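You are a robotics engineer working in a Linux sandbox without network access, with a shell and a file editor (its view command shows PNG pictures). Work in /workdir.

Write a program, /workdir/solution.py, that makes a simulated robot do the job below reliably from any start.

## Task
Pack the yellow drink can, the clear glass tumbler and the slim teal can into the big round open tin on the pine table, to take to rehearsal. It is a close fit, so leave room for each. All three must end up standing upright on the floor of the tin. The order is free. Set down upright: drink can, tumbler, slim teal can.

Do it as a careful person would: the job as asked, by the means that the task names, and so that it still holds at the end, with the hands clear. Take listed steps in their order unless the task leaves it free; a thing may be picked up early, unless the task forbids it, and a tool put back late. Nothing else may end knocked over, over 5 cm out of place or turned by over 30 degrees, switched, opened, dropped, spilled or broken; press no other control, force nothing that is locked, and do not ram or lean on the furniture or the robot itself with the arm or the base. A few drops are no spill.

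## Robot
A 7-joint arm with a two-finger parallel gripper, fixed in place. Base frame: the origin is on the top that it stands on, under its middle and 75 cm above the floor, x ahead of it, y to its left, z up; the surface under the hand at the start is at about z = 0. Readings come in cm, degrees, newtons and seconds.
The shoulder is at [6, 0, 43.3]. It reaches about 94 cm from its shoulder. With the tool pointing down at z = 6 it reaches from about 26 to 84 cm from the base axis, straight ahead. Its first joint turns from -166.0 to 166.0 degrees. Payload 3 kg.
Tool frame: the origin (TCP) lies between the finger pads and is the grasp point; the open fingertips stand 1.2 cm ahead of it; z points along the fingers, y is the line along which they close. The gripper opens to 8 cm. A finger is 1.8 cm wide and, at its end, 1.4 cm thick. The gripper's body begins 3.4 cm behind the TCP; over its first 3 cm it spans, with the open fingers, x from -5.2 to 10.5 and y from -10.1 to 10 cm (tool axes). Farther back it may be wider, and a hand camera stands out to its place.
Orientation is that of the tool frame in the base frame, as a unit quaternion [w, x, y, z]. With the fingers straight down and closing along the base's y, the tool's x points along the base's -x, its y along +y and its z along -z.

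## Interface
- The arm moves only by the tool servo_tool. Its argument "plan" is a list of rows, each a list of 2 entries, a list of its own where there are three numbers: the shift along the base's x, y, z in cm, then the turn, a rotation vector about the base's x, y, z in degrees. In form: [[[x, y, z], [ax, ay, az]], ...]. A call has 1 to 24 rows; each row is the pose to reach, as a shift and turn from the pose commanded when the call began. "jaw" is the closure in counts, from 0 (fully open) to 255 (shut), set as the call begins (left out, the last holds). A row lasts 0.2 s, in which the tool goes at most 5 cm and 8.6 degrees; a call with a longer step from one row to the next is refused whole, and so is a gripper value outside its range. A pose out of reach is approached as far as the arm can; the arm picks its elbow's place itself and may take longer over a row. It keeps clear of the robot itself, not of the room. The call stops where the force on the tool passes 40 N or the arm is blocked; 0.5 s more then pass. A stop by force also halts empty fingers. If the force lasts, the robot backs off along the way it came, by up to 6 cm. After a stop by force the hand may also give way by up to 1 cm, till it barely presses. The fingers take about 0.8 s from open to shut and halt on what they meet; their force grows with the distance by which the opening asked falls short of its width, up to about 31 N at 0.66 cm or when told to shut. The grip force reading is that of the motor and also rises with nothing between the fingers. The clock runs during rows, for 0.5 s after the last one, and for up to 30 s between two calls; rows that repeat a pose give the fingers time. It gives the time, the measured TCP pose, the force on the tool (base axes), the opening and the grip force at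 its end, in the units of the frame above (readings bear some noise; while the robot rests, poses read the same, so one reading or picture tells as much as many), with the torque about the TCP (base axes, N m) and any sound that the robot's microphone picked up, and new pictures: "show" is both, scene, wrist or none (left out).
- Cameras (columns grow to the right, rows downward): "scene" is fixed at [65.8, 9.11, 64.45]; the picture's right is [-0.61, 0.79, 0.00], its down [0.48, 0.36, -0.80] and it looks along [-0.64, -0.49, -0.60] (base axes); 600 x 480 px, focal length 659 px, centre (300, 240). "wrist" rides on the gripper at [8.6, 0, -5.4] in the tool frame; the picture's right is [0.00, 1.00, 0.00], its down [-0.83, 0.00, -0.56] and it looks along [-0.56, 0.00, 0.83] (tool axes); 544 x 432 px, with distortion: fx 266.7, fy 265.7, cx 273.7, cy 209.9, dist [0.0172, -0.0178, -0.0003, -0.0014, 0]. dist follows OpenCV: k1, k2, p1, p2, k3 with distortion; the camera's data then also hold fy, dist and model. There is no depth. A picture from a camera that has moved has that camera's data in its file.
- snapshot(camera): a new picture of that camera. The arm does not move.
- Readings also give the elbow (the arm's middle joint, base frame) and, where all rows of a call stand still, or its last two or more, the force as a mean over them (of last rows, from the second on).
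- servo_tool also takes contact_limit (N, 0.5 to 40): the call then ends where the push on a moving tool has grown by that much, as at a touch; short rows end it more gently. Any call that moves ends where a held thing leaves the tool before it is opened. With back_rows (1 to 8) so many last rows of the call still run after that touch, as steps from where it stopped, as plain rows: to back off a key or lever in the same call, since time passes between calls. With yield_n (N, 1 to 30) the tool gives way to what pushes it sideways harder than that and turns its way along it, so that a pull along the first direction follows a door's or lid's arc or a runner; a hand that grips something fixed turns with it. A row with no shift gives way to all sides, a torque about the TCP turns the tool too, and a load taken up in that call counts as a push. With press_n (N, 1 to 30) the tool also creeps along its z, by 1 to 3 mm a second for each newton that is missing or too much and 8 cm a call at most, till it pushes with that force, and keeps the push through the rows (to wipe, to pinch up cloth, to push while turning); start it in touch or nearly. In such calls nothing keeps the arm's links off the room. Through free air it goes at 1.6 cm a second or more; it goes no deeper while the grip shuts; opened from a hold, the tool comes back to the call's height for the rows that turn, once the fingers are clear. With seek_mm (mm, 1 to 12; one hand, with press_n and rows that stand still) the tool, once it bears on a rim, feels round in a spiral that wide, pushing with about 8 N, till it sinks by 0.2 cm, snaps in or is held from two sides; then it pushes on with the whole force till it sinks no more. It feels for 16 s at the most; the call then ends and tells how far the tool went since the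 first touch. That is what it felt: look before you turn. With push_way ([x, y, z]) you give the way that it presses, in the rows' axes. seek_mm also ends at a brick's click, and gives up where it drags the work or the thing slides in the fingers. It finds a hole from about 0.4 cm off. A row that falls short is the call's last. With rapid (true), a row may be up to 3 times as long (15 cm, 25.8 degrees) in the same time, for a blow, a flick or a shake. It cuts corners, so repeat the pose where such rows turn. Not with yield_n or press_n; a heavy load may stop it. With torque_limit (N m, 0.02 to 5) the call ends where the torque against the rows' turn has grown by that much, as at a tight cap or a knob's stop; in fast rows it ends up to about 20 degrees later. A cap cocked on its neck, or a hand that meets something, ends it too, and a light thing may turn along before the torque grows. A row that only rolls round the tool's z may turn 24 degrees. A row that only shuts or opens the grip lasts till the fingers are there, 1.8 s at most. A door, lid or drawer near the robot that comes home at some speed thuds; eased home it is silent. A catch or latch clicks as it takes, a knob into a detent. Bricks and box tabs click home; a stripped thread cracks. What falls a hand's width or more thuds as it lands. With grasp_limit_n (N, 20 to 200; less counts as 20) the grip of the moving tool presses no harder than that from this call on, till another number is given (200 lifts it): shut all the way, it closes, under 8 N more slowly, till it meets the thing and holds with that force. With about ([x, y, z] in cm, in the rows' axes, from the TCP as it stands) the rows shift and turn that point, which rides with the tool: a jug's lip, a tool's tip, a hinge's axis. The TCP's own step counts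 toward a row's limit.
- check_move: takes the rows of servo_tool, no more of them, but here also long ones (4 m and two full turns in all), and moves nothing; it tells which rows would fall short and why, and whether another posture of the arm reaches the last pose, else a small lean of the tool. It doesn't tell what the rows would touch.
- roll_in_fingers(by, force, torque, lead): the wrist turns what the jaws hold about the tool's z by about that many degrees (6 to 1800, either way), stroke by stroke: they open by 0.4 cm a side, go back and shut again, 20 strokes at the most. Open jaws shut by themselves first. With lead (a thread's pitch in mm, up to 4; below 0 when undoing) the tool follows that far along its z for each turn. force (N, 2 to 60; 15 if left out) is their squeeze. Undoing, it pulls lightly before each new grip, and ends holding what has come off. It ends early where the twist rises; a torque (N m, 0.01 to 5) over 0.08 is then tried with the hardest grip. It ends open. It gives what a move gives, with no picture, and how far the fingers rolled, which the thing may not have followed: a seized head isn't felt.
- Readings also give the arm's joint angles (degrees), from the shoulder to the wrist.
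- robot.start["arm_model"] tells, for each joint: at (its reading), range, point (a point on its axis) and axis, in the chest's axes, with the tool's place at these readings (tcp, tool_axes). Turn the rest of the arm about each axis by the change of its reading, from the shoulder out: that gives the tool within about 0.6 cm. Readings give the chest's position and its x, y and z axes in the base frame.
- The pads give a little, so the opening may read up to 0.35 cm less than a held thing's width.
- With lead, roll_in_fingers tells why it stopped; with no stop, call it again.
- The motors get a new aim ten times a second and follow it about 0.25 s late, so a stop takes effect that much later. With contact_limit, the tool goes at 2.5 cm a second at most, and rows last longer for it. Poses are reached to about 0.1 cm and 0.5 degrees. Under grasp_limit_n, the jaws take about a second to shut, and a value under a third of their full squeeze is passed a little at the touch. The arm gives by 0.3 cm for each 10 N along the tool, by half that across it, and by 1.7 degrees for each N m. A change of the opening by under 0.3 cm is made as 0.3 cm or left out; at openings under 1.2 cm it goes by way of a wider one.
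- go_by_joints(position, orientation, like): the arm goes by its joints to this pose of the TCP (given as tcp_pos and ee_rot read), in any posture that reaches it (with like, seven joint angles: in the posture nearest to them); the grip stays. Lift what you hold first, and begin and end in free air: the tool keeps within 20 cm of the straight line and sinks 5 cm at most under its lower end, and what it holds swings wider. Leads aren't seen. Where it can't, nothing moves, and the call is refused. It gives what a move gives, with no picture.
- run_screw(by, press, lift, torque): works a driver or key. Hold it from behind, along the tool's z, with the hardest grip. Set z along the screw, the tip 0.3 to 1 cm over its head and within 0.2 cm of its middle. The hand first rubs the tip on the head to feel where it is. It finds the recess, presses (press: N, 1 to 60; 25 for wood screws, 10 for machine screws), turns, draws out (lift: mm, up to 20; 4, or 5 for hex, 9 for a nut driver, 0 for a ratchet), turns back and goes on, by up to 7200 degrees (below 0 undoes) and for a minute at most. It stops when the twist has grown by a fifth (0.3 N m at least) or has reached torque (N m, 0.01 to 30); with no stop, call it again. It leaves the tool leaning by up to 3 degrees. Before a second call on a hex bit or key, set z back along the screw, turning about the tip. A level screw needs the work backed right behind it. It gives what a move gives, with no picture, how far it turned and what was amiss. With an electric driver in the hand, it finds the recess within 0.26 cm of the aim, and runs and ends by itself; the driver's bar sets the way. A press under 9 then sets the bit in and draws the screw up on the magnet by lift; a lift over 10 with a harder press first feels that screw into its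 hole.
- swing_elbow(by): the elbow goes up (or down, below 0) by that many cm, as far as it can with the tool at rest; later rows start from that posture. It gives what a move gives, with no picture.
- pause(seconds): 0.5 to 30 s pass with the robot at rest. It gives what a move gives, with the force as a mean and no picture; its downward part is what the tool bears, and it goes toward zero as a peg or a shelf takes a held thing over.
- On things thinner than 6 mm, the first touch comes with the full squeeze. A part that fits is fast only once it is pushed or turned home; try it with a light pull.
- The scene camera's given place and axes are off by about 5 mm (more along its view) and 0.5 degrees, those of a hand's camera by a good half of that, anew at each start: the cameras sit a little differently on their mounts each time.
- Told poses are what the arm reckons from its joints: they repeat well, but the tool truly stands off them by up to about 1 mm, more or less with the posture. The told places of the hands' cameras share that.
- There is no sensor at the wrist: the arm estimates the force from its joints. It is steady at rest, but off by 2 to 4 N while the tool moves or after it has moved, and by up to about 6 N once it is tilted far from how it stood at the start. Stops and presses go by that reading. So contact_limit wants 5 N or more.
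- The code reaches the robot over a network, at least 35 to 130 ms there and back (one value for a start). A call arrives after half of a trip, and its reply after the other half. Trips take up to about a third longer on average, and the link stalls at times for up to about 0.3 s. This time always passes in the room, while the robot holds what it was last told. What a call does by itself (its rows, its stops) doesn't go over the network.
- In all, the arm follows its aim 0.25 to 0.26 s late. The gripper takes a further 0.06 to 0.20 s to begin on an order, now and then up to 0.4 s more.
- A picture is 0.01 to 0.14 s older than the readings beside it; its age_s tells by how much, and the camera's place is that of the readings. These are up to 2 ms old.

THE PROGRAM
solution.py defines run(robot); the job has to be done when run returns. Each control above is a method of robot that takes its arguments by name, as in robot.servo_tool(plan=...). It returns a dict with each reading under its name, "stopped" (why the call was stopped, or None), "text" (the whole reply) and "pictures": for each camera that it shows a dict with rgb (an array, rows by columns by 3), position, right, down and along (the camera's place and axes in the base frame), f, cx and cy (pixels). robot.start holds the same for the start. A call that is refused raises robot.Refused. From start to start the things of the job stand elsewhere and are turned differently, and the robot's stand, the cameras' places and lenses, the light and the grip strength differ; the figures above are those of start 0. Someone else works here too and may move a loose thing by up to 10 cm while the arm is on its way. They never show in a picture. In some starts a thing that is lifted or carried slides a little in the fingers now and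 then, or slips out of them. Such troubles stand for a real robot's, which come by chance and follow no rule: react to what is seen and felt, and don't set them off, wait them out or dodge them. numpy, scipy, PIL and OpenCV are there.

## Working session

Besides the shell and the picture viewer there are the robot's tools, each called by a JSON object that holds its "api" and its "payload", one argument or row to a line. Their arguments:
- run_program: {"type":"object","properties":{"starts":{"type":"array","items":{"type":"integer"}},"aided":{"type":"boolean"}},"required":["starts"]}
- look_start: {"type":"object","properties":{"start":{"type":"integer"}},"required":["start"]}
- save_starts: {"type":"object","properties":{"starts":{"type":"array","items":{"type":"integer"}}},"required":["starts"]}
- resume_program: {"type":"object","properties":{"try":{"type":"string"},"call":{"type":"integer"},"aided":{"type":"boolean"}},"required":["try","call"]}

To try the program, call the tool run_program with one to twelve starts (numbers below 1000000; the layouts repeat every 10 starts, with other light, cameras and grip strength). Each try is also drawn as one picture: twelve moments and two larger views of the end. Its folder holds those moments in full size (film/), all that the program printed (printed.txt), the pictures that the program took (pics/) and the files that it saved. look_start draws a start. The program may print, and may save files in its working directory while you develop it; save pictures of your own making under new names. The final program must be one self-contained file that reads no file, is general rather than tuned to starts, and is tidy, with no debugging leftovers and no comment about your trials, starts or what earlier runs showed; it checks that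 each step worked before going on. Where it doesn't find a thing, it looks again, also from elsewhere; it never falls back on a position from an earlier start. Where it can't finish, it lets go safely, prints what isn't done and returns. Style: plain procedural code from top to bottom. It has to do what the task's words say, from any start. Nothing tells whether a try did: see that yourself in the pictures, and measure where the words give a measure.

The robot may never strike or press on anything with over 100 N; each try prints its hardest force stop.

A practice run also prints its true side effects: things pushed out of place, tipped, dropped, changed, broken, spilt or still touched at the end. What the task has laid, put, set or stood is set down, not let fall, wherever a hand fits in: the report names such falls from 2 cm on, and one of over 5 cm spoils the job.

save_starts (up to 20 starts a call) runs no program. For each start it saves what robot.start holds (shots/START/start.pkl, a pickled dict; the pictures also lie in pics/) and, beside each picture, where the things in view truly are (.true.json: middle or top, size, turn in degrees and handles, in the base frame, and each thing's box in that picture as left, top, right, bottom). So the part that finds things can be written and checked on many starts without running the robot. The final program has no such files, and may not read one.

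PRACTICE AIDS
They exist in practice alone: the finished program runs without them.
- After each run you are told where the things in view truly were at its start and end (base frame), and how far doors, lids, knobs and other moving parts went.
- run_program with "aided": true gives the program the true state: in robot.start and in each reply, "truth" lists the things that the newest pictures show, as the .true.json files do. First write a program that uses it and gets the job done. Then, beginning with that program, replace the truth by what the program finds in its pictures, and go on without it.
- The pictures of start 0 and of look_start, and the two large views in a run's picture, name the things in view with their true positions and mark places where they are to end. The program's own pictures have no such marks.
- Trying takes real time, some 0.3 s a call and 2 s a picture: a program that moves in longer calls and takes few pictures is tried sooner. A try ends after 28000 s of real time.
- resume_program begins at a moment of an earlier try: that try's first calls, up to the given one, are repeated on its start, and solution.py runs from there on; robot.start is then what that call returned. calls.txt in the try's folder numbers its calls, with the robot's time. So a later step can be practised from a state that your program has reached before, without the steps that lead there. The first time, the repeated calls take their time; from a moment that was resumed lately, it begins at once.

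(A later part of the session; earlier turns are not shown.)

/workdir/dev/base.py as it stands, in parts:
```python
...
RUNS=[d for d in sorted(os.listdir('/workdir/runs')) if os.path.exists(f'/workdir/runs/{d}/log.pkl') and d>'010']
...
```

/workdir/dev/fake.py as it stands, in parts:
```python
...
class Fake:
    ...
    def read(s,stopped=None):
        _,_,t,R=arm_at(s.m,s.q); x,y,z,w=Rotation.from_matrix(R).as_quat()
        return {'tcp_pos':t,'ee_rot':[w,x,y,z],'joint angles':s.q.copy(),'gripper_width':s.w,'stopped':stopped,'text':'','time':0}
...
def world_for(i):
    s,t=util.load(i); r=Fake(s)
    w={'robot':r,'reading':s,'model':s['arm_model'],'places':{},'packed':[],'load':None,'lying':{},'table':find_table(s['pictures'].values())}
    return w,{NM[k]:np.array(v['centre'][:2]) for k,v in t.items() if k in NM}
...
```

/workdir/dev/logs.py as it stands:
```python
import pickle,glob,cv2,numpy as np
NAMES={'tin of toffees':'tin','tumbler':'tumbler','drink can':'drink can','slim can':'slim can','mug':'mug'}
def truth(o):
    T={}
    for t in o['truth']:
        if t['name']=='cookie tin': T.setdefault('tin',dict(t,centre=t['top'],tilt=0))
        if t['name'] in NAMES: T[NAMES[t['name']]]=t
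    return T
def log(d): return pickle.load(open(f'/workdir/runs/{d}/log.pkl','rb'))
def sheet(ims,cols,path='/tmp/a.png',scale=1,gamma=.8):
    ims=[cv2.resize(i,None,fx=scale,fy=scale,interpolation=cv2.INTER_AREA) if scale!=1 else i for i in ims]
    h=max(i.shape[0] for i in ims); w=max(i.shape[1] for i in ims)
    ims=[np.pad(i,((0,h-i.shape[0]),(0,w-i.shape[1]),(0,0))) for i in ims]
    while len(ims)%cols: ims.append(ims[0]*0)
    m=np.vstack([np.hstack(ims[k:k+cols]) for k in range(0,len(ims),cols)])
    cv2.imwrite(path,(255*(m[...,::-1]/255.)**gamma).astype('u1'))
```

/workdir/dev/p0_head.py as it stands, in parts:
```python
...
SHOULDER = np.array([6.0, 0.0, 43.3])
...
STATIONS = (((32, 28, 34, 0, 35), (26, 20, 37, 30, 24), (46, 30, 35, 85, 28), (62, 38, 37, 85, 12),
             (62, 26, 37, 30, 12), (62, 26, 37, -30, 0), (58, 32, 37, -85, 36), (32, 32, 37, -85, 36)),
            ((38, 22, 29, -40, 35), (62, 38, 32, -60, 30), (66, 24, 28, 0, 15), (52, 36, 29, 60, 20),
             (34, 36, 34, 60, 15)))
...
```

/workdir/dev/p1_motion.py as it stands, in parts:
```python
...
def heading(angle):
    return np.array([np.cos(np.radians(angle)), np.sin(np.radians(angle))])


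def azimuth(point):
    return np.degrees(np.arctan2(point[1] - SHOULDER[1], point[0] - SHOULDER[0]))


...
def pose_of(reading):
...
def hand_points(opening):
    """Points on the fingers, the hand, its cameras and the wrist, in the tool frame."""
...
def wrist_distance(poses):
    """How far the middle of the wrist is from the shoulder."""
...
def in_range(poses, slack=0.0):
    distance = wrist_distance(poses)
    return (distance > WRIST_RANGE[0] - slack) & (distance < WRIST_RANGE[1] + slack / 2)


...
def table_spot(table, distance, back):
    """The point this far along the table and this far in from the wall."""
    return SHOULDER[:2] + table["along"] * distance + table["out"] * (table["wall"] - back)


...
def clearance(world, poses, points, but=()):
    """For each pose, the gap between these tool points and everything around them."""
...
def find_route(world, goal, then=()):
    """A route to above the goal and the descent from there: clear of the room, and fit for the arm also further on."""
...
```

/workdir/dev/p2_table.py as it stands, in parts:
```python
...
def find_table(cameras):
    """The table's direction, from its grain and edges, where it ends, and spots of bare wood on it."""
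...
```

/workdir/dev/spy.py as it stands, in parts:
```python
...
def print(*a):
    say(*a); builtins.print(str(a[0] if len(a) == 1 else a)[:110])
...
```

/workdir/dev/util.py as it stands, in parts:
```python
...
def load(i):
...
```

View /workdir/runs/015_start68/film.png

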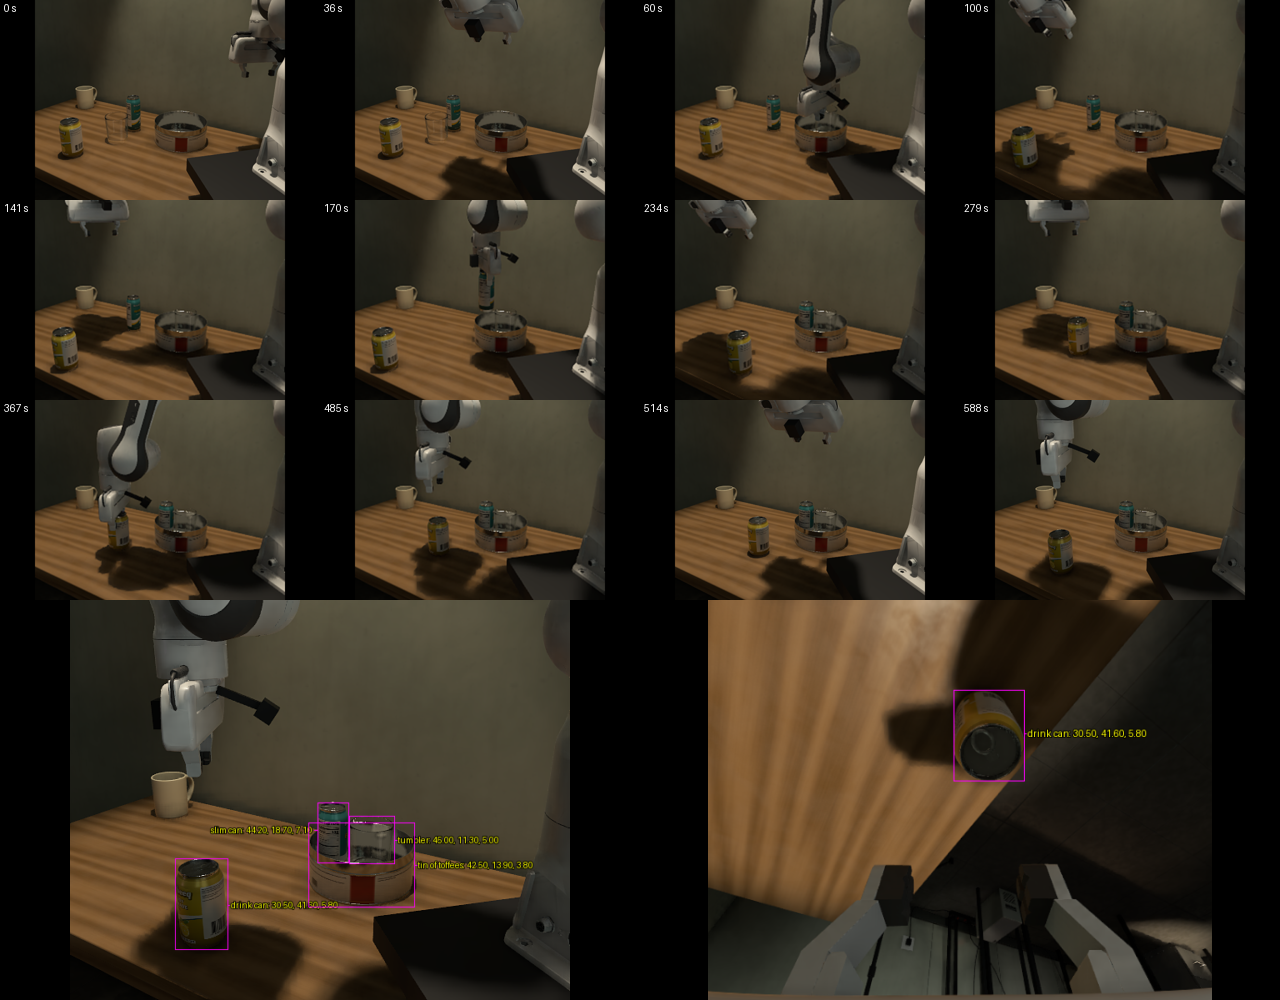

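```bash
cd /workdir/dev; cat fake.py f4.py; python3 - <<'E'
exec(open('base.py').read())
L=log('015_start68'); s=L[0][1]
tb=find_table(s['pictures'].values()); print({k:v for k,v in tb.items() if k!='bare'})
print({k:v for k,v in L[-1][1]['table'].items() if k!='bare'})
print(s['tcp_pos'],s['joint angles'],s['elbow'],s['arm_model']['range'])
p=pose_of(s); print(p,wrist_distance(p))
w={'table':tb,'places':{},'load':None,'reading':s,'model':s['arm_model']}
print(clearance(w,[p],hand_points(8)))
for t,o in L[1:4]: print(t,o['text'][:600])
E
```

```text
"""kinematic stand-in for planner tests"""
import pickle,sys,time
for f in ('p0_head','p1_motion','p2_table','p2_see','p2_fit','p3_plan','p4_job'): exec(compile(open(f'/workdir/dev/{f}.py').read(),f,'exec'))
import util
np.set_printoptions(suppress=True,linewidth=200)
class Fake:
    class Refused(Exception): pass
    def __init__(s,start):
        s.start=start; s.q=np.array(start['joint angles'],float); s.m=start['arm_model']; s.w=8.; s.hold=None; s.floor=None
    def read(s,stopped=None):
        _,_,t,R=arm_at(s.m,s.q); x,y,z,w=Rotation.from_matrix(R).as_quat()
        return {'tcp_pos':t,'ee_rot':[w,x,y,z],'joint angles':s.q.copy(),'gripper_width':s.w,'stopped':stopped,'text':'','time':0}
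    def check_move(s,plan): return {'text':''}
    def swing_elbow(s,by):
        for _ in range(60):
            P,A,t,R=arm_at(s.m,s.q); J=np.vstack([np.cross(A,t-P).T/100,A.T]); n=np.linalg.svd(J)[2][-1]
            b=max((1,-1,0),key=lambda k:arm_at(s.m,s.q+k*n)[0][3][2]); s.q+=b*n
        return s.read()
    def go_by_joints(s,position,orientation,like):
        _,_,p,A=arm_at(s.m,s.q); q0=s.q.copy(); s.q=np.array(like,float)
        for _ in range(60):
            P,V,t,R=arm_at(s.m,s.q); J=np.vstack([np.cross(V,t-P).T/100,V.T])
            e=np.r_[(p-t)/100,Rotation.from_matrix(A@R.T).as_rotvec()]
            s.q+=.5*np.degrees(J.T@np.linalg.solve(J@J.T+1e-4*np.eye(6),e))
        s.dev=max(np.linalg.norm(arm_at(s.m,q0+(s.q-q0)*u)[2]-p) for u in np.linspace(0,1,11)); print('  gbj',q0.round(),s.q.round(),round(s.dev,1))
        return s.read()
    def servo_tool(s,plan,jaw=None,**k):
        if jaw is not None: s.w=max(8*(1-jaw/255),s.hold or 0)
        _,_,t0,R0=arm_at(s.m,s.q)
        for sh,ro in plan:
            p=t0+sh; A=Rotation.from_rotvec(ro,degrees=True).as_matrix()@R0
            for _ in range(3):
                P,V,t,R=arm_at(s.m,s.q); J=np.vstack([np.cross(V,t-P).T/100,V.T])
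                e=np.r_[(p-t)/100,Rotation.from_matrix(A@R.T).as_rotvec()]
                s.q+=np.degrees(J.T@np.linalg.solve(J@J.T+1e-5*np.eye(6),e))
        return s.read()
NM={'tin of toffees':TIN,'tumbler':GLASS,'drink can':CAN,'slim can':SLIM,'mug':MUG}
def world_for(i):
    s,t=util.load(i); r=Fake(s)
    w={'robot':r,'reading':s,'model':s['arm_model'],'places':{},'packed':[],'load':None,'lying':{},'table':find_table(s['pictures'].values())}
    return w,{NM[k]:np.array(v['centre'][:2]) for k,v in t.items() if k in NM}
def tour(w,stations):
    miss=[]
    for k,(distance,back,z,yaw,lean) in enumerate(stations):
        table=w['table']; yaw+=azimuth(SHOULDER[:2]+table['along'])
        f=find_route(w,np.array([*table_spot(table,distance,back),z,yaw,lean,0]))
        if f: move(w,f[0]+f[1],4.)
        else: miss.append(k)
        if f and len(miss)==k: straighten_arm(w)
    return miss
"""planner test on the saved and on random layouts"""
exec(open('fake.py').read())
def stations(w,S):
    miss=[]; table=w['table']; direction=azimuth(SHOULDER[:2]+table['along']); side=np.sign(heading(direction+90)@table['out'])
    for k,(distance,back,z,yaw,lean) in enumerate(S):
        f=find_route(w,np.array([*table_spot(table,distance,back),z,direction+side*yaw,lean,0]))
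        if f: move(w,f[0]+f[1],4.)
        else: miss.append(k)
        if f and len(miss)==k: straighten_arm(w)
    return miss
def look(w,show=None): return None
def find_again(w,view,name,search): return w['places'][name]
def holds(w,name): return True
_so=set_opening
def set_opening(w,o):
    w['robot'].hold={GLASS:.4,CAN:6.5,SLIM:5.25}[CUR[0]] if o==0 else None
    return _so(w,o)
def set_down(w,pose):
    load=w['load']; move(w,[np.r_[pose[:2],here(w)[2],pose[3:]],pose],2); set_opening(w,RELEASE[load['name']]); w['load']=None
    w['places'][load['name']]=in_base(here(w),load['top'][None])[0,0,:2]
    INFO.append('%s y%.0f l%.0f'%(load['name'][:2],pose[3]-azimuth(pose),pose[4])); move(w,upwards(here(w),14),2.5)
_fo=follow
def follow(w,path,step,**k):
    if w['load'] and len(path)>3: INFO.append('h%.1f'%hazard(w,path))
    return _fo(w,path,step,**k)
def random_layout(w,rng):
    tb=w['table']; P={MUG:table_spot(tb,93,rng.choice([9,45]))}
    for n in (TIN,GLASS,CAN,SLIM):
        while True:
            p=table_spot(tb,rng.uniform(8,88),rng.uniform(RADIUS[n]+1.5,54-RADIUS[n]-1.5)); r=np.linalg.norm(p-SHOULDER[:2])
            pl=np.linalg.norm(np.maximum(np.maximum(PLINTH[0]-p,p-PLINTH[1]),0))
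            if (32<r<68 if n==TIN else 17<r<(86 if n==SLIM else 82)) and pl>RADIUS[n]+.3 and all(np.linalg.norm(p-P[o])>RADIUS[o]+RADIUS[n]+2 for o in P): P[n]=p; break
    return P
CUR=[None]
import io,contextlib
def trial(i,seed=None):
    global INFO
    INFO=[]; w,P=world_for(i); w['setbacks']=dict.fromkeys(ORDER,0); tb=w['table']
    tb['bare']=np.array([table_spot(tb,d,b) for d in range(25,90,3) for b in range(9,46,3)])
    if seed is not None: P=random_layout(w,np.random.default_rng(seed))
    if not all(n in P for n in (TIN,*ORDER)): return None
    t=time.time()
    with contextlib.redirect_stdout(io.StringIO()):
        m=stations(w,STATIONS[0]+(STATIONS[1] if seed is None else ())); w['places']=dict(P); tr=[]
        for _ in range(8):
            name=next_thing(w)
            if not name: break
            CUR[0]=name
            try: pack(w,name)
            except Trouble as e:
                tr.append(str(e)); w['setbacks'][name]+=1
                try: free_hand(w)
                except Trouble as e: tr.append('FREE '+str(e)); break
                stations(w,STATIONS[0])
    return len(w['packed']),m,tr,' '.join(INFO),'%.1fs'%(time.time()-t),{n:(round(float(np.linalg.norm(p-SHOULDER[:2]))),round(float(wall_gap(tb,p)))) for n,p in P.items() if n!=MUG}
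if __name__=='__main__':
  if len(sys.argv)<2:
    for i in range(20):
        r=trial(i); print(i,r and r[:5])
  else:
    for seed in range(int(sys.argv[1]),int(sys.argv[2])):
        r=trial(seed%60,seed)
        if r[0]<3 or r[1] or r[2]: print(seed,r)
{'out': array([ 0.70090926, -0.71325045]), 'along': array([0.71325045, 0.70090926]), 'wall': np.float64(33.1340709931651), 'front': np.float64(-20.706629417178245), 'near': np.float64(13.32213027209585), 'far': np.float64(106.15712287368689)}
{'out': array([ 0.7033947 , -0.71079947]), 'along': array([0.71079947, 0.7033947 ]), 'wall': np.float64(33.19869072776466), 'front': np.float64(-21.5112841978299), 'near': np.float64(-15.78043050640806), 'far': np.float64(105.79649908662226)}
[32.71, -7.76, 25.61] [28.9, -44.9, -61.9, 173.3, -56.5, 48.3, 21.0] [-7.6, -15.8, 68.39] [[-164.0, 164.0], [-99.0, 99.0], [-164.0, 164.0], [6.0, 174.0], [-164.0, 164.0], [-33.0, 179.0], [-209.0, 119.0]]
[32.71 -7.76 25.61  0.    0.   -0.  ] 19.25118412564211
[-1.71142821]
survey/set_opening time: 0.8
tcp_pos: [32.7, -7.78, 25.61]
ee_rot: [0.0, 0.0, 1.0, 0.0]
force: [0.0, 0.0, 0.1]
mean force: [0.0, 0.01, 0.0]
wrist_torque: [0.01, -0.01, -0.01]
gripper_width: 8.0
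grasp_force: 0.0
joint angles: [28.9, -44.9, -61.9, 173.3, -56.5, 48.3, 20.9]
elbow: [-7.6, -15.8, 68.39]
joints allow a turn about the tool's z of: [100.0, -20.0]
chest position: [0.01, 0.0, 43.3]
chest axes: [[1.0, 0.0, 0.0], [0.0, 1.0, 0.0], [0.0, 0.0, 1.0]]
free_hand/let_go/set_opening time: 2.0
tcp_pos: [32.7, -7.77, 25.61]
ee_rot: [0.0, 0.0, 1.0, 0.0]
force: [0.0, 0.1, 0.1]
mean force: [-0.02, 0.01, 0.03]
wrist_torque: [-0.01, 0.0, -0.01]
gripper_width: 8.0
grasp_force: 0.0
joint angles: [28.9, -44.9, -61.9, 173.3, -56.5, 48.3, 20.9]
elbow: [-7.6, -15.8, 68.39]
joints allow a turn about the tool's z of: [100.0, -20.0]
chest position: [0.01, 0.0, 43.3]
chest axes: [[1.0, 0.0, 0.0], [0.0, 1.0, 0.0], [0.0, 0.0, 1.0]]
free_hand/let_go time: 3.6
tcp_pos: [36.15, -8.73, 26.48]
ee_rot: [0.001, 0.001, 1.0, -0.001]
force: [0.3, -1.6, 2.1]
wrist_torque: [0.25, -0.06, 0.05]
gripper_width: 8.0
grasp_force: 0.1
joint angles: [35.7, -40.0, -64.0, 167.3, -52.7, 46.7, 20.1]
elbow: [-3.93, -16.32, 69.81]
joints allow a turn about the tool's z of: [180.0, -240.0]
chest position: [0.01, 0.0, 43.3]
chest axes: [[1.0, 0.0, 0.0], [0.0, 1.0, 0.0], [0.0, 0.0, 1.0]]
stops so far: 1, the hardest at 40 N
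stopped in row 5: the force on the tool passed its limit at 40 N (the readings are from after the stop); the commanded pose is now the measured 
```

```bash
cd /workdir; ls shots | tr '\n' ' '; cd dev; python3 - <<'E'
exec(open('base.py').read())
S={}
for f in glob.glob('/workdir/shots/*/start.pkl'): S[int(f.split('/')[-2])]=pickle.load(open(f,'rb'))
for d in RUNS: S[int(d.split('start')[1])]=log(d)[0][1]
print(len(S))
for k,s in sorted(S.items()):
    p=pose_of(s)
    if abs(s['joint angles'][2])>6 or not in_range(p) or abs(p[4])>3: print(k,p.round(),np.round(s['joint angles']),wrist_distance(p).round(1))
E
```

```text
0 1 10 11 12 13 14 15 16 17 18 19 2 20 21 22 23 24 25 26 27 28 29 3 30 31 32 33 34 35 36 37 38 39 4 40 41 42 43 44 45 46 47 48 49 5 50 51 52 53 54 55 56 57 58 59 6 7 8 9 76
9 [15.  0. 50. -1. 39.  0.] [  0. -61.   0. 155.   1. 125.   1.] 32.0
11 [33. -5. 31.  0.  0. -0.] [-51. -55.  52. 172.  48.  60. -44.] 20.5
19 [15.  0. 50. -1. 39.  0.] [  0. -60.   0. 155.   1. 125.   1.] 32.0
29 [15.  0. 50. -1. 39.  0.] [  0. -60.   0. 155.   1. 125.   1.] 32.0
39 [15.  0. 50. -1. 39.  0.] [  0. -60.   0. 155.   1. 125.   1.] 32.0
40 [ 46. -15.  32.   0.   0.  -0.] [ 19. -14. -41. 149. -13.  42. -11.] 35.3
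49 [15.  0. 50. -1. 39. -0.] [  0. -60.  -0. 155.   1. 125.   1.] 31.9
55 [12. 47. 33.  0.  0.  0.] [ 74.  -5.   9. 140.   1.  44.  82.] 39.8
58 [33. -6. 31.  0.  0. -0.] [-52. -54.  49. 172.  45.  60. -45.] 20.8
59 [15.  0. 50. -1. 40.  0.] [  0. -60.   0. 155.   1. 125.   1.] 32.0
63 [46. -3. 29.  0. -0. -0.] [ 10. -11. -15. 154.  -5.  37.  -1.] 32.5
64 [ 6. 39. 29.  0.  0. -0.] [ 64. -14.  27. 156.  10.  37.  82.] 31.1
68 [33. -8. 26.  0.  0. -0.] [ 29. -45. -62. 173. -56.  48.  21.] 19.3
69 [15.  0. 50. -1. 39.  0.] [  0. -60.   0. 155.   1. 125.   1.] 32.0
```

{"api": "save_starts", "payload": {
  "starts": [68,200,201,202,203,204,205,206,207,208,210,211,212,213,214,215,216,217,218,220]
}}

```text
shots/68: start.pkl, pics/000_scene.true.json, pics/000_wrist.true.json
shots/200: start.pkl, pics/000_scene.true.json, pics/000_wrist.true.json
shots/201: start.pkl, pics/000_scene.true.json, pics/000_wrist.true.json
shots/202: start.pkl, pics/000_scene.true.json, pics/000_wrist.true.json
shots/203: start.pkl, pics/000_scene.true.json, pics/000_wrist.true.json
shots/204: start.pkl, pics/000_scene.true.json, pics/000_wrist.true.json
shots/205: start.pkl, pics/000_scene.true.json, pics/000_wrist.true.json
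shots/206: start.pkl, pics/000_scene.true.json, pics/000_wrist.true.json
shots/207: start.pkl, pics/000_scene.true.json, pics/000_wrist.true.json
shots/208: start.pkl, pics/000_scene.true.json, pics/000_wrist.true.json
shots/210: start.pkl, pics/000_scene.true.json, pics/000_wrist.true.json
shots/211: start.pkl, pics/000_scene.true.json, pics/000_wrist.true.json
shots/212: start.pkl, pics/000_scene.true.json, pics/000_wrist.true.json
shots/213: start.pkl, pics/000_scene.true.json, pics/000_wrist.true.json
shots/214: start.pkl, pics/000_scene.true.json, pics/000_wrist.true.json
shots/215: start.pkl, pics/000_scene.true.json, pics/000_wrist.true.json
shots/216: start.pkl, pics/000_scene.true.json, pics/000_wrist.true.json
shots/217: start.pkl, pics/000_scene.true.json, pics/000_wrist.true.json
shots/218: start.pkl, pics/000_scene.true.json, pics/000_wrist.true.json
shots/220: start.pkl, pics/000_scene.true.json, pics/000_wrist.true.json
```

{"api": "save_starts", "payload": {
  "starts": [221,222,223,224,225,226,227,228,229,230,231,232,233,234,235,236,237,238,240,241]
}}

```text
shots/221: start.pkl, pics/000_scene.true.json, pics/000_wrist.true.json
shots/222: start.pkl, pics/000_scene.true.json, pics/000_wrist.true.json
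shots/223: start.pkl, pics/000_scene.true.json, pics/000_wrist.true.json
shots/224: start.pkl, pics/000_scene.true.json, pics/000_wrist.true.json
shots/225: start.pkl, pics/000_scene.true.json, pics/000_wrist.true.json
shots/226: start.pkl, pics/000_scene.true.json, pics/000_wrist.true.json
shots/227: start.pkl, pics/000_scene.true.json, pics/000_wrist.true.json
shots/228: start.pkl, pics/000_scene.true.json, pics/000_wrist.true.json
shots/229: start.pkl, pics/000_scene.true.json, pics/000_wrist.true.json
shots/230: start.pkl, pics/000_scene.true.json, pics/000_wrist.true.json
shots/231: start.pkl, pics/000_scene.true.json, pics/000_wrist.true.json
shots/232: start.pkl, pics/000_scene.true.json, pics/000_wrist.true.json
shots/233: start.pkl, pics/000_scene.true.json, pics/000_wrist.true.json
shots/234: start.pkl, pics/000_scene.true.json, pics/000_wrist.true.json
shots/235: start.pkl, pics/000_scene.true.json, pics/000_wrist.true.json
shots/236: start.pkl, pics/000_scene.true.json, pics/000_wrist.true.json
shots/237: start.pkl, pics/000_scene.true.json, pics/000_wrist.true.json
shots/238: start.pkl, pics/000_scene.true.json, pics/000_wrist.true.json
shots/240: start.pkl, pics/000_scene.true.json, pics/000_wrist.true.json
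shots/241: start.pkl, pics/000_scene.true.json, pics/000_wrist.true.json
```

{"api": "save_starts", "payload": {
  "starts": [242,243,244,245,246,247,248,249,250,251,252,253,254,255,256,257,258,260,261,262]
}}

```text
shots/242: start.pkl, pics/000_scene.true.json, pics/000_wrist.true.json
shots/243: start.pkl, pics/000_scene.true.json, pics/000_wrist.true.json
shots/244: start.pkl, pics/000_scene.true.json, pics/000_wrist.true.json
shots/245: start.pkl, pics/000_scene.true.json, pics/000_wrist.true.json
shots/246: start.pkl, pics/000_scene.true.json, pics/000_wrist.true.json
shots/247: start.pkl, pics/000_scene.true.json, pics/000_wrist.true.json
shots/248: start.pkl, pics/000_scene.true.json, pics/000_wrist.true.json
shots/249: start.pkl, pics/000_scene.true.json, pics/000_wrist.true.json
shots/250: start.pkl, pics/000_scene.true.json, pics/000_wrist.true.json
shots/251: start.pkl, pics/000_scene.true.json, pics/000_wrist.true.json
shots/252: start.pkl, pics/000_scene.true.json, pics/000_wrist.true.json
shots/253: start.pkl, pics/000_scene.true.json, pics/000_wrist.true.json
shots/254: start.pkl, pics/000_scene.true.json, pics/000_wrist.true.json
shots/255: start.pkl, pics/000_scene.true.json, pics/000_wrist.true.json
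shots/256: start.pkl, pics/000_scene.true.json, pics/000_wrist.true.json
shots/257: start.pkl, pics/000_scene.true.json, pics/000_wrist.true.json
shots/258: start.pkl, pics/000_scene.true.json, pics/000_wrist.true.json
shots/260: start.pkl, pics/000_scene.true.json, pics/000_wrist.true.json
shots/261: start.pkl, pics/000_scene.true.json, pics/000_wrist.true.json
shots/262: start.pkl, pics/000_scene.true.json, pics/000_wrist.true.json
```

{"api": "save_starts", "payload": {
  "starts": [263,264,265,266,267,268,269,270,271,272,273,274,275,276,277,278,280,281,282,283]
}}

```text
shots/263: start.pkl, pics/000_scene.true.json, pics/000_wrist.true.json
shots/264: start.pkl, pics/000_scene.true.json, pics/000_wrist.true.json
shots/265: start.pkl, pics/000_scene.true.json, pics/000_wrist.true.json
shots/266: start.pkl, pics/000_scene.true.json, pics/000_wrist.true.json
shots/267: start.pkl, pics/000_scene.true.json, pics/000_wrist.true.json
shots/268: start.pkl, pics/000_scene.true.json, pics/000_wrist.true.json
shots/269: start.pkl, pics/000_scene.true.json, pics/000_wrist.true.json
shots/270: start.pkl, pics/000_scene.true.json, pics/000_wrist.true.json
shots/271: start.pkl, pics/000_scene.true.json, pics/000_wrist.true.json
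shots/272: start.pkl, pics/000_scene.true.json, pics/000_wrist.true.json
shots/273: start.pkl, pics/000_scene.true.json, pics/000_wrist.true.json
shots/274: start.pkl, pics/000_scene.true.json, pics/000_wrist.true.json
shots/275: start.pkl, pics/000_scene.true.json, pics/000_wrist.true.json
shots/276: start.pkl, pics/000_scene.true.json, pics/000_wrist.true.json
shots/277: start.pkl, pics/000_scene.true.json, pics/000_wrist.true.json
shots/278: start.pkl, pics/000_scene.true.json, pics/000_wrist.true.json
shots/280: start.pkl, pics/000_scene.true.json, pics/000_wrist.true.json
shots/281: start.pkl, pics/000_scene.true.json, pics/000_wrist.true.json
shots/282: start.pkl, pics/000_scene.true.json, pics/000_wrist.true.json
shots/283: start.pkl, pics/000_scene.true.json, pics/000_wrist.true.json
```

{"api": "save_starts", "payload": {
  "starts": [284,285,286,287,288,289,290,291,292,293,294,295,296,297,298,300,301,302,303,304]
}}

```text
shots/284: start.pkl, pics/000_scene.true.json, pics/000_wrist.true.json
shots/285: start.pkl, pics/000_scene.true.json, pics/000_wrist.true.json
shots/286: start.pkl, pics/000_scene.true.json, pics/000_wrist.true.json
shots/287: start.pkl, pics/000_scene.true.json, pics/000_wrist.true.json
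shots/288: start.pkl, pics/000_scene.true.json, pics/000_wrist.true.json
shots/289: start.pkl, pics/000_scene.true.json, pics/000_wrist.true.json
shots/290: start.pkl, pics/000_scene.true.json, pics/000_wrist.true.json
shots/291: start.pkl, pics/000_scene.true.json, pics/000_wrist.true.json
shots/292: start.pkl, pics/000_scene.true.json, pics/000_wrist.true.json
shots/293: start.pkl, pics/000_scene.true.json, pics/000_wrist.true.json
shots/294: start.pkl, pics/000_scene.true.json, pics/000_wrist.true.json
shots/295: start.pkl, pics/000_scene.true.json, pics/000_wrist.true.json
shots/296: start.pkl, pics/000_scene.true.json, pics/000_wrist.true.json
shots/297: start.pkl, pics/000_scene.true.json, pics/000_wrist.true.json
shots/298: start.pkl, pics/000_scene.true.json, pics/000_wrist.true.json
shots/300: start.pkl, pics/000_scene.true.json, pics/000_wrist.true.json
shots/301: start.pkl, pics/000_scene.true.json, pics/000_wrist.true.json
shots/302: start.pkl, pics/000_scene.true.json, pics/000_wrist.true.json
shots/303: start.pkl, pics/000_scene.true.json, pics/000_wrist.true.json
shots/304: start.pkl, pics/000_scene.true.json, pics/000_wrist.true.json
```

{"api": "save_starts", "payload": {
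  "starts": [305,306,307,308,309,310,311,312,313,314,315,316,317,318,320,321,322,323,324,325]
}}

```text
shots/305: start.pkl, pics/000_scene.true.json, pics/000_wrist.true.json
shots/306: start.pkl, pics/000_scene.true.json, pics/000_wrist.true.json
shots/307: start.pkl, pics/000_scene.true.json, pics/000_wrist.true.json
shots/308: start.pkl, pics/000_scene.true.json, pics/000_wrist.true.json
shots/309: start.pkl, pics/000_scene.true.json, pics/000_wrist.true.json
shots/310: start.pkl, pics/000_scene.true.json, pics/000_wrist.true.json
shots/311: start.pkl, pics/000_scene.true.json, pics/000_wrist.true.json
shots/312: start.pkl, pics/000_scene.true.json, pics/000_wrist.true.json
shots/313: start.pkl, pics/000_scene.true.json, pics/000_wrist.true.json
shots/314: start.pkl, pics/000_scene.true.json, pics/000_wrist.true.json
shots/315: start.pkl, pics/000_scene.true.json, pics/000_wrist.true.json
shots/316: start.pkl, pics/000_scene.true.json, pics/000_wrist.true.json
shots/317: start.pkl, pics/000_scene.true.json, pics/000_wrist.true.json
shots/318: start.pkl, pics/000_scene.true.json, pics/000_wrist.true.json
shots/320: start.pkl, pics/000_scene.true.json, pics/000_wrist.true.json
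shots/321: start.pkl, pics/000_scene.true.json, pics/000_wrist.true.json
shots/322: start.pkl, pics/000_scene.true.json, pics/000_wrist.true.json
shots/323: start.pkl, pics/000_scene.true.json, pics/000_wrist.true.json
shots/324: start.pkl, pics/000_scene.true.json, pics/000_wrist.true.json
shots/325: start.pkl, pics/000_scene.true.json, pics/000_wrist.true.json
```

{"api": "save_starts", "payload": {
  "starts": [326,327,328,329,330,331,332,333,334,335,336,337,338,340,341,342,343,344,345,346]
}}

```text
shots/326: start.pkl, pics/000_scene.true.json, pics/000_wrist.true.json
shots/327: start.pkl, pics/000_scene.true.json, pics/000_wrist.true.json
shots/328: start.pkl, pics/000_scene.true.json, pics/000_wrist.true.json
shots/329: start.pkl, pics/000_scene.true.json, pics/000_wrist.true.json
shots/330: start.pkl, pics/000_scene.true.json, pics/000_wrist.true.json
shots/331: start.pkl, pics/000_scene.true.json, pics/000_wrist.true.json
shots/332: start.pkl, pics/000_scene.true.json, pics/000_wrist.true.json
shots/333: start.pkl, pics/000_scene.true.json, pics/000_wrist.true.json
shots/334: start.pkl, pics/000_scene.true.json, pics/000_wrist.true.json
shots/335: start.pkl, pics/000_scene.true.json, pics/000_wrist.true.json
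shots/336: start.pkl, pics/000_scene.true.json, pics/000_wrist.true.json
shots/337: start.pkl, pics/000_scene.true.json, pics/000_wrist.true.json
shots/338: start.pkl, pics/000_scene.true.json, pics/000_wrist.true.json
shots/340: start.pkl, pics/000_scene.true.json, pics/000_wrist.true.json
shots/341: start.pkl, pics/000_scene.true.json, pics/000_wrist.true.json
shots/342: start.pkl, pics/000_scene.true.json, pics/000_wrist.true.json
shots/343: start.pkl, pics/000_scene.true.json, pics/000_wrist.true.json
shots/344: start.pkl, pics/000_scene.true.json, pics/000_wrist.true.json
shots/345: start.pkl, pics/000_scene.true.json, pics/000_wrist.true.json
shots/346: start.pkl, pics/000_scene.true.json, pics/000_wrist.true.json
```

{"api": "save_starts", "payload": {
  "starts": [347,348,349,350,351,352,353,354,355,356,357,358,360,361,362,363,364,365,366,367]
}}

```text
shots/347: start.pkl, pics/000_scene.true.json, pics/000_wrist.true.json
shots/348: start.pkl, pics/000_scene.true.json, pics/000_wrist.true.json
shots/349: start.pkl, pics/000_scene.true.json, pics/000_wrist.true.json
shots/350: start.pkl, pics/000_scene.true.json, pics/000_wrist.true.json
shots/351: start.pkl, pics/000_scene.true.json, pics/000_wrist.true.json
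shots/352: start.pkl, pics/000_scene.true.json, pics/000_wrist.true.json
shots/353: start.pkl, pics/000_scene.true.json, pics/000_wrist.true.json
shots/354: start.pkl, pics/000_scene.true.json, pics/000_wrist.true.json
shots/355: start.pkl, pics/000_scene.true.json, pics/000_wrist.true.json
shots/356: start.pkl, pics/000_scene.true.json, pics/000_wrist.true.json
shots/357: start.pkl, pics/000_scene.true.json, pics/000_wrist.true.json
shots/358: start.pkl, pics/000_scene.true.json, pics/000_wrist.true.json
shots/360: start.pkl, pics/000_scene.true.json, pics/000_wrist.true.json
shots/361: start.pkl, pics/000_scene.true.json, pics/000_wrist.true.json
shots/362: start.pkl, pics/000_scene.true.json, pics/000_wrist.true.json
shots/363: start.pkl, pics/000_scene.true.json, pics/000_wrist.true.json
shots/364: start.pkl, pics/000_scene.true.json, pics/000_wrist.true.json
shots/365: start.pkl, pics/000_scene.true.json, pics/000_wrist.true.json
shots/366: start.pkl, pics/000_scene.true.json, pics/000_wrist.true.json
shots/367: start.pkl, pics/000_scene.true.json, pics/000_wrist.true.json
```

```bash
cd /workdir/dev; cat util.py; cat > f6.py <<'E'
"""from every saved start: table found? first station reached?"""
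exec(open('fake.py').read())
import os,io,contextlib
ids=sorted(int(x) for x in os.listdir('/workdir/shots'))
if len(sys.argv)>1: ids=[int(x) for x in sys.argv[1:]]
import collections; TB=collections.defaultdict(list)
for i in ids:
    w,P=world_for(i); s=w['reading']; p=pose_of(s); tb=w['table']
    if tb is None: print(i,'NO TABLE'); continue
    direction=azimuth(SHOULDER[:2]+tb['along']); side=np.sign(heading(direction+90)@tb['out'])
    TB[i%10].append((i,direction,side,tb['wall'],tb['front']))
    distance,back,z,yaw,lean=STATIONS[0][0]
    f=find_route(w,np.array([*table_spot(tb,distance,back),z,direction+side*yaw,lean,0]))
    c=clearance(w,[p],hand_points(8))[0]
    if not f or abs(s['joint angles'][2])>30 or not in_range(p) or c<3: print(i,'ok' if f else 'FAIL',p.round(),np.round(s['joint angles']),wrist_distance(p).round(1),'clear %.1f'%c)
for k,v in sorted(TB.items()):
    v=np.array(v); print(k,len(v),v[:,1:].min(0).round(1),np.median(v[:,1:],0).round(1),v[:,1:].max(0).round(1))
E
time python3 f6.py
```

```text
import pickle,json,cv2,numpy as np
def load(i):
    s=pickle.load(open(f'/workdir/shots/{i}/start.pkl','rb'))
    t={}
    for c in ('scene','wrist'):
        for th in json.load(open(f'/workdir/shots/{i}/pics/000_{c}.true.json'))['things']:
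            t[th['name']]=th
    if 'tin of toffees' not in t and 'cookie tin' in t:
        t['tin of toffees']={'centre':t['cookie tin']['top']}
    return s,t
def project(cam,P):
    d=np.asarray(P,float)-cam['position']
    z=d@np.asarray(cam['along']); zz=np.maximum(z,1e-3)
    x=d@np.asarray(cam['right'])/zz; y=d@np.asarray(cam['down'])/zz
    if cam.get('dist') is not None:
        k1,k2,p1,p2,k3=cam['dist']
        r2=np.minimum(x*x+y*y,2.2); g=1+r2*(k1+r2*(k2+r2*k3))
        x,y=x*g+2*p1*x*y+p2*(r2+2*x*x), y*g+p1*(r2+2*y*y)+2*p2*x*y
    return cam['cx']+cam['f']*x, cam['cy']+cam.get('fy',cam['f'])*y, z
def backproject(cam,u,v,z):
    d=np.asarray(cam['along'])+np.asarray(cam['right'])*(u-cam['cx'])/cam['f']+np.asarray(cam['down'])*(v-cam['cy'])/cam.get('fy',cam['f'])
    return cam['position']+d*(z-cam['position'][2])/d[2]
def rect(cam,z,x0=-40,x1=110,y0=-100,y1=100,res=0.4):
    X,Y=np.meshgrid(np.arange(x0,x1,res),np.arange(y1,y0,-res))
    u,v,d=project(cam,np.stack([X,Y,X*0+z],-1))
    u[d<1]=-9
    return cv2.remap(cam['rgb'],u.astype('f4'),v.astype('f4'),cv2.INTER_LINEAR)
3 ok [42. -3. 31.  0.  0. -0.] [ -5. -21.   0. 160.   0.  41.  -5.] 29.1 clear -2.4
4 ok [42. -1. 30.  0.  0. -0.] [ -2. -18.  -0. 161.  -0.  37.  -2.] 28.5 clear -3.7
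9 ok [15.  0. 50. -1. 39.  0.] [  0. -61.   0. 155.   1. 125.   1.] 32.0 clear -5.3
11 ok [33. -5. 31.  0.  0. -0.] [-51. -55.  52. 172.  48.  60. -44.] 20.5 clear 1.5
19 ok [15.  0. 50. -1. 39.  0.] [  0. -60.   0. 155.   1. 125.   1.] 32.0 clear -5.3
20 ok [ -3. -41.  33.   0.   0.  -0.] [-101.  -13.   -2.  150.   -0.   43. -102.] 34.6 clear -4.8
21 ok [53. 11. 32.  0.  0. -0.] [ 13.  -1.   0. 138.   0.  43.  13.] 40.9 clear -1.6
22 ok [41. -5. 26.  0.  0. -0.] [ -8. -14.  -0. 165.  -0.  30.  -9.] 26.5 clear 0.5
29 ok [15.  0. 50. -1. 39.  0.] [  0. -60.   0. 155.   1. 125.   1.] 32.0 clear -5.3
35 ok [48.  2. 23.  0.  0. -0.] [  3.   1.   0. 152.   0.  27.   3.] 33.7 clear -0.8
39 ok [15.  0. 50. -1. 39.  0.] [  0. -60.   0. 155.   1. 125.   1.] 32.0 clear -5.3
40 ok [ 46. -15.  32.   0.   0.  -0.] [ 19. -14. -41. 149. -13.  42. -11.] 35.3 clear 24.0
41 ok [41.  2. 31.  0.  0. -0.] [  2. -24.   2. 163.   1.  41.   3.] 27.6 clear -0.1
42 ok [49.  7. 25.  0. -0.  0.] [  8.   1.   1. 149.  -0.  30.   9.] 35.0 clear 1.9
46 ok [46. 13. 33.  0.  0. -0.] [ 17. -14.   2. 150.   0.  44.  18.] 34.6 clear 3.0
49 ok [15.  0. 50. -1. 39. -0.] [  0. -60.  -0. 155.   1. 125.   1.] 31.9 clear -5.3
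50 ok [ -9. -32.  31.   0.   0.  -0.] [-116.  -22.    0.  162.    0.   40. -115.] 28.1 clear -2.6
51 ok [41.  1. 26.  0.  0. -0.] [  0. -15.   1. 165.   1.  31.   1.] 26.5 clear -2.4
53 ok [52.  5. 32.  0.  0. -0.] [  5.  -4.   2. 142.   0.  42.   6.] 39.0 clear -4.0
56 ok [45.  2. 23.  0.  0. -0.] [  1.  -3.   2. 158.   0.  25.   2.] 30.4 clear -2.8
58 ok [33. -6. 31.  0.  0. -0.] [-52. -54.  49. 172.  45.  60. -45.] 20.8 clear -0.2
59 ok [15.  0. 50. -1. 40.  0.] [  0. -60.   0. 155.   1. 125.   1.] 32.0 clear -5.3
68 FAIL [33. -8. 26.  0.  0. -0.] [ 29. -45. -62. 173. -56.  48.  21.] 19.3 clear -1.7
200 ok [  8. -49.  29.   0.   0.  -0.] [-87.   4.  -0. 138.   0.  38. -87.] 41.1 clear -2.9
201 ok [48.  4. 33.  0.  0. -0.] [  4. -13.   2. 149.   1.  44.   6.] 35.4 clear -4.4
202 ok [54.  9. 26.  0.  0. -0.] [  8.   7.   3. 139.  -1.  34.  11.] 40.4 clear -0.5
208 ok [41.  0. 31.  0.  0. -0.] [ -0. -24.   0. 163.   0.  41.   0.] 27.7 clear -1.6
210 ok [ 47. -13.  33.   0.   0.   0.] [ 20. -13. -38. 147. -12.  44.  -9.] 36.4 clear 24.6
212 ok [41. -4. 25.  0.  0. -0.] [ -7. -13.  -0. 165.  -0.  28.  -7.] 26.4 clear 1.8
213 ok [41. -6. 24.  0.  0. -0.] [-10. -11.  -1. 165.  -0.  26. -10.] 26.3 clear -2.2
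222 ok [40. -9. 27.  0.  0.  0.] [-15. -17.  -1. 164.  -0.  33. -15.] 26.9 clear -3.1
226 ok [41. -1. 27.  0.  0. -0.] [  0. -16.  -3. 165.  -2.  31.  -1.] 26.6 clear -3.7
228 FAIL [33. -7. 26.  0.  0. -0.] [ 30. -47. -62. 173. -57.  51.  22.] 19.3 clear -2.0
229 ok [15.  0. 50. -1. 39.  0.] [  0. -60.  -0. 155.   1. 125.   2.] 32.0 clear -5.3
233 ok [41. -7. 26.  0.  0. -0.] [-10. -14.  -0. 165.  -0.  29. -11.] 26.5 clear -1.8
242 ok [42. -5. 23.  0.  0. -0.] [ -8.  -5.  -0. 163.  -0.  23.  -8.] 27.7 clear -1.8
243 ok [41. -5. 30.  0.  0. -0.] [ -9. -21.   0. 163.   0.  38.  -9.] 27.3 clear -1.7
249 ok [15.  0. 50. -1. 40.  1.] [  0. -60.   0. 155.   1. 125.   2.] 32.0 clear -5.3
250 ok [ 43. -22.  33.   0.   0.  -0.] [ 33. -24. -64. 146. -29.  49.  -9.] 36.0 clear 25.0
260 ok [-10. -32.  26.  -0.  -0.  -0.] [-116.  -13.   -0.  164.    0.   30. -116.] 27.3 clear -3.5
261 ok [52.  8. 30.  0. -0.  0.] [  9.  -3.   1. 144.   0.  39.  10.] 38.1 clear -4.6
262 ok [49.  1. 32.  0.  0. -0.] [  0. -11.   1. 149.   0.  42.   1.] 35.0 clear -1.9
266 ok [33. -6. 23.  0. -0. -0.] [-66. -50.  75. 172.  69.  52. -57.] 18.9 clear -1.9
267 ok [47. 12. 27.  0.  0. -0.] [ 12.  -4.   3. 151.   0.  34.  15.] 34.2 clear 1.0
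268 FAIL [33. -6. 25.  0.  0. -0.] [ 33. -41. -62. 174. -56.  44.  24.] 19.0 clear -1.0
269 ok [15.  0. 50. -1. 39.  0.] [  0. -60.   0. 155.   1. 125.   1.] 32.0 clear -5.3
272 ok [51.  8. 25.  0.  0. -0.] [  9.   4.   0. 146.   0.  30.  10.] 36.9 clear 0.5
275 ok [45.  1. 23.  0.  0. -0.] [  0.  -2.   1. 158.   0.  24.   2.] 30.2 clear 1.5
276 ok [45.  3. 23.  0.  0. -0.] [  2.  -2.   2. 157.   0.  24.   4.] 30.7 clear -3.8
280 ok [ -2. -41.  32.   0.   0.  -0.] [-100.  -12.   -1.  151.   -0.   41. -100.] 34.2 clear -3.8
281 ok [51. 11. 26.  0.  0. -0.] [ 14.   3.   1. 145.  -0.  33.  14.] 37.5 clear -1.6
282 ok [55. 10. 23.  0.  0. -0.] [ 12.  12.   0. 138.   0.  31.  12.] 41.3 clear 1.0
283 ok [46. -2. 32.  0.  0. -0.] [ -2. -16.  -0. 155.  -0.  41.  -2.] 32.1 clear -2.7
286 ok [41. -0. 26. -0.  0. -0.] [ -1. -14.   1. 165.   0.  29.  -1.] 26.4 clear -2.0
287 ok [41.  1. 32.  0.  0. -0.] [  1. -25.   0. 162.   0.  42.   1.] 27.8 clear -1.9
289 ok [15.  0. 50. -1. 40.  0.] [  0. -60.   0. 155.   1. 125.   2.] 32.0 clear -5.3
291 ok [40. -4. 32. -0.  0. -0.] [ -7. -26.   0. 164.   0.  42.  -7.] 27.0 clear -2.8
292 ok [48.  5. 26.  0.  0. -0.] [  4.  -3.   2. 151.   0.  32.   6.] 33.9 clear 1.8
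293 ok [ 37. -14.  34.   0.   0.  -0.] [-19. -29.  -5. 163.  -4.  46. -21.] 27.4 clear -4.7
296 ok [41.  1. 26.  0.  0. -0.] [ -0. -14.   1. 165.   1.  29.   1.] 26.4 clear -2.6
300 ok [  5. -45.  27.   0.   0.  -0.] [-91.  -2.  -0. 147.   0.  34. -92.] 36.2 clear -2.0
301 ok [41. -1. 31.  0.  0. -0.] [ -2. -24.   0. 163.   0.  41.  -2.] 27.7 clear -3.1
303 ok [48.  0. 28.  0.  0. -0.] [ 10.  -6. -10. 152.  -2.  34.   2.] 33.8 clear -3.4
307 ok [52. 14. 24.  0.  0. -0.] [ 17.   8.   0. 141.   0.  31.  17.] 39.4 clear -0.1
308 ok [49.  7. 26. -0.  0. -0.] [  8.  -2.   1. 150.   0.  31.   9.] 34.5 clear -2.2
309 ok [15.  0. 50. -1. 39.  0.] [  0. -60.   0. 155.   1. 125.   1.] 32.0 clear -5.3
310 ok [  9. -52.  27.   0.  -0.  -0.] [-85.  10.  -1. 132.   0.  38. -87.] 43.9 clear -2.1
311 ok [41. -1. 26.  0.  0. -0.] [ -2. -15.   1. 165.   0.  30.  -1.] 26.5 clear -1.9
320 ok [ -4. -33.  24.   0.   0.  -0.] [-106.  -11.   -2.  165.   -1.   26. -107.] 26.2 clear 0.8
324 ok [33. -4. 25.  0.  0. -0.] [ 37. -42. -63. 174. -58.  45.  29.] 18.9 clear -0.1
327 ok [41. -2. 31. -0. -0. -0.] [ -4. -23.   1. 163.   0.  40.  -4.] 27.5 clear -4.4
329 ok [15.  0. 50. -1. 39.  0.] [  0. -61.   0. 155.   1. 125.   1.] 32.0 clear -5.3
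330 ok [  9. -50.  31.   0.   0.   0.] [-86.   2.  -0. 136.   0.  43. -86.] 42.2 clear -2.1
333 ok [51. 11. 30.  0. -0. -0.] [ 13.  -2.   1. 144.   0.  38.  14.] 37.8 clear 2.7
336 ok [41. -3. 26.  0.  0. -0.] [ -5. -14.   0. 165.   0.  29.  -5.] 26.5 clear -4.3
342 ok [50.  3. 31.  0.  0. -0.] [  1.  -7.   3. 147.   1.  40.   3.] 36.5 clear -1.9
344 ok [54. 10. 23.  0.  0. -0.] [ 11.  11.   1. 139.  -0.  30.  12.] 40.4 clear -4.6
346 ok [48.  8. 29. -0.  0. -0.] [  8.  -8.   2. 150.   1.  37.  10.] 34.5 clear 0.9
347 ok [49.  7. 30.  0. -0. -0.] [  7.  -6.   2. 148.   0.  38.   9.] 35.7 clear -3.3
349 ok [15.  0. 50. -1. 39.  0.] [  0. -61.   0. 155.   1. 125.   1.] 31.9 clear -5.3
353 FAIL [ 32. -10.  30.   0.  -0.  -0.] [ 17. -51. -49. 172. -45.  57.  10.] 20.6 clear 1.8
358 FAIL [33. -8. 23.  0.  0. -0.] [ 30. -36. -64. 174. -57.  39.  21.] 19.0 clear -2.3
360 ok [ -4. -33.  25.  -0.   0.  -0.] [-105.  -13.   -2.  165.   -1.   28. -106.] 26.2 clear -0.0
361 ok [41. -2. 23.  0.  0. -0.] [ -4.  -9.  -0. 165.  -0.  24.  -4.] 26.3 clear -3.7
362 ok [48.  2. 23.  0.  0. -0.] [  3.   3.   0. 152.   0.  26.   3.] 33.7 clear 0.4
365 ok [41. -5. 30.  0. -0. -0.] [ -7. -22.  -1. 163.  -1.  38.  -8.] 27.3 clear 0.0
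0 23 [-45.7  -1.   39.3 -14.8] [-44.9  -1.   41.1 -12.7] [-43.3  -1.   44.6 -11.4]
1 23 [ 44.3  -1.   31.9 -22.1] [ 45.1  -1.   33.2 -20.6] [ 47.7  -1.   35.  -15.8]
2 23 [ 42.9  -1.   34.7 -19. ] [ 45.1  -1.   38.1 -16.1] [ 48.9  -1.   41.8 -13.5]
3 23 [ 41.9  -1.   33.4 -20.3] [ 44.7  -1.   37.3 -16.1] [47.7 -1.  40.2  5.8]
4 23 [ 44.3  -1.   32.1 -23.1] [ 45.1  -1.   33.4 -21.1] [ 45.9  -1.   35.1 -20.2]
5 23 [ 43.9  -1.   36.7 -17.9] [ 44.9  -1.   38.  -16.7] [ 45.7  -1.   40.  -15.4]
6 23 [ 43.5  -1.   31.8 -33.6] [ 44.9  -1.   33.1 -21.6] [ 46.7  -1.   35.8 -18.9]
7 23 [ 43.5  -1.   31.  -24.1] [ 45.1  -1.   32.9 -21.4] [ 45.9  -1.   35.6 -20.4]
8 23 [ 42.7  -1.   30.4 -23.7] [ 45.1  -1.   33.1 -21. ] [ 46.7  -1.   35.2 -18.8]
9 13 [-46.1  -1.   40.1 -13.5] [-45.3  -1.   41.1 -13.1] [-44.1  -1.   41.5 -12.3]
real	0m12.043s
user	0m10.592s
sys	0m2.036s
```

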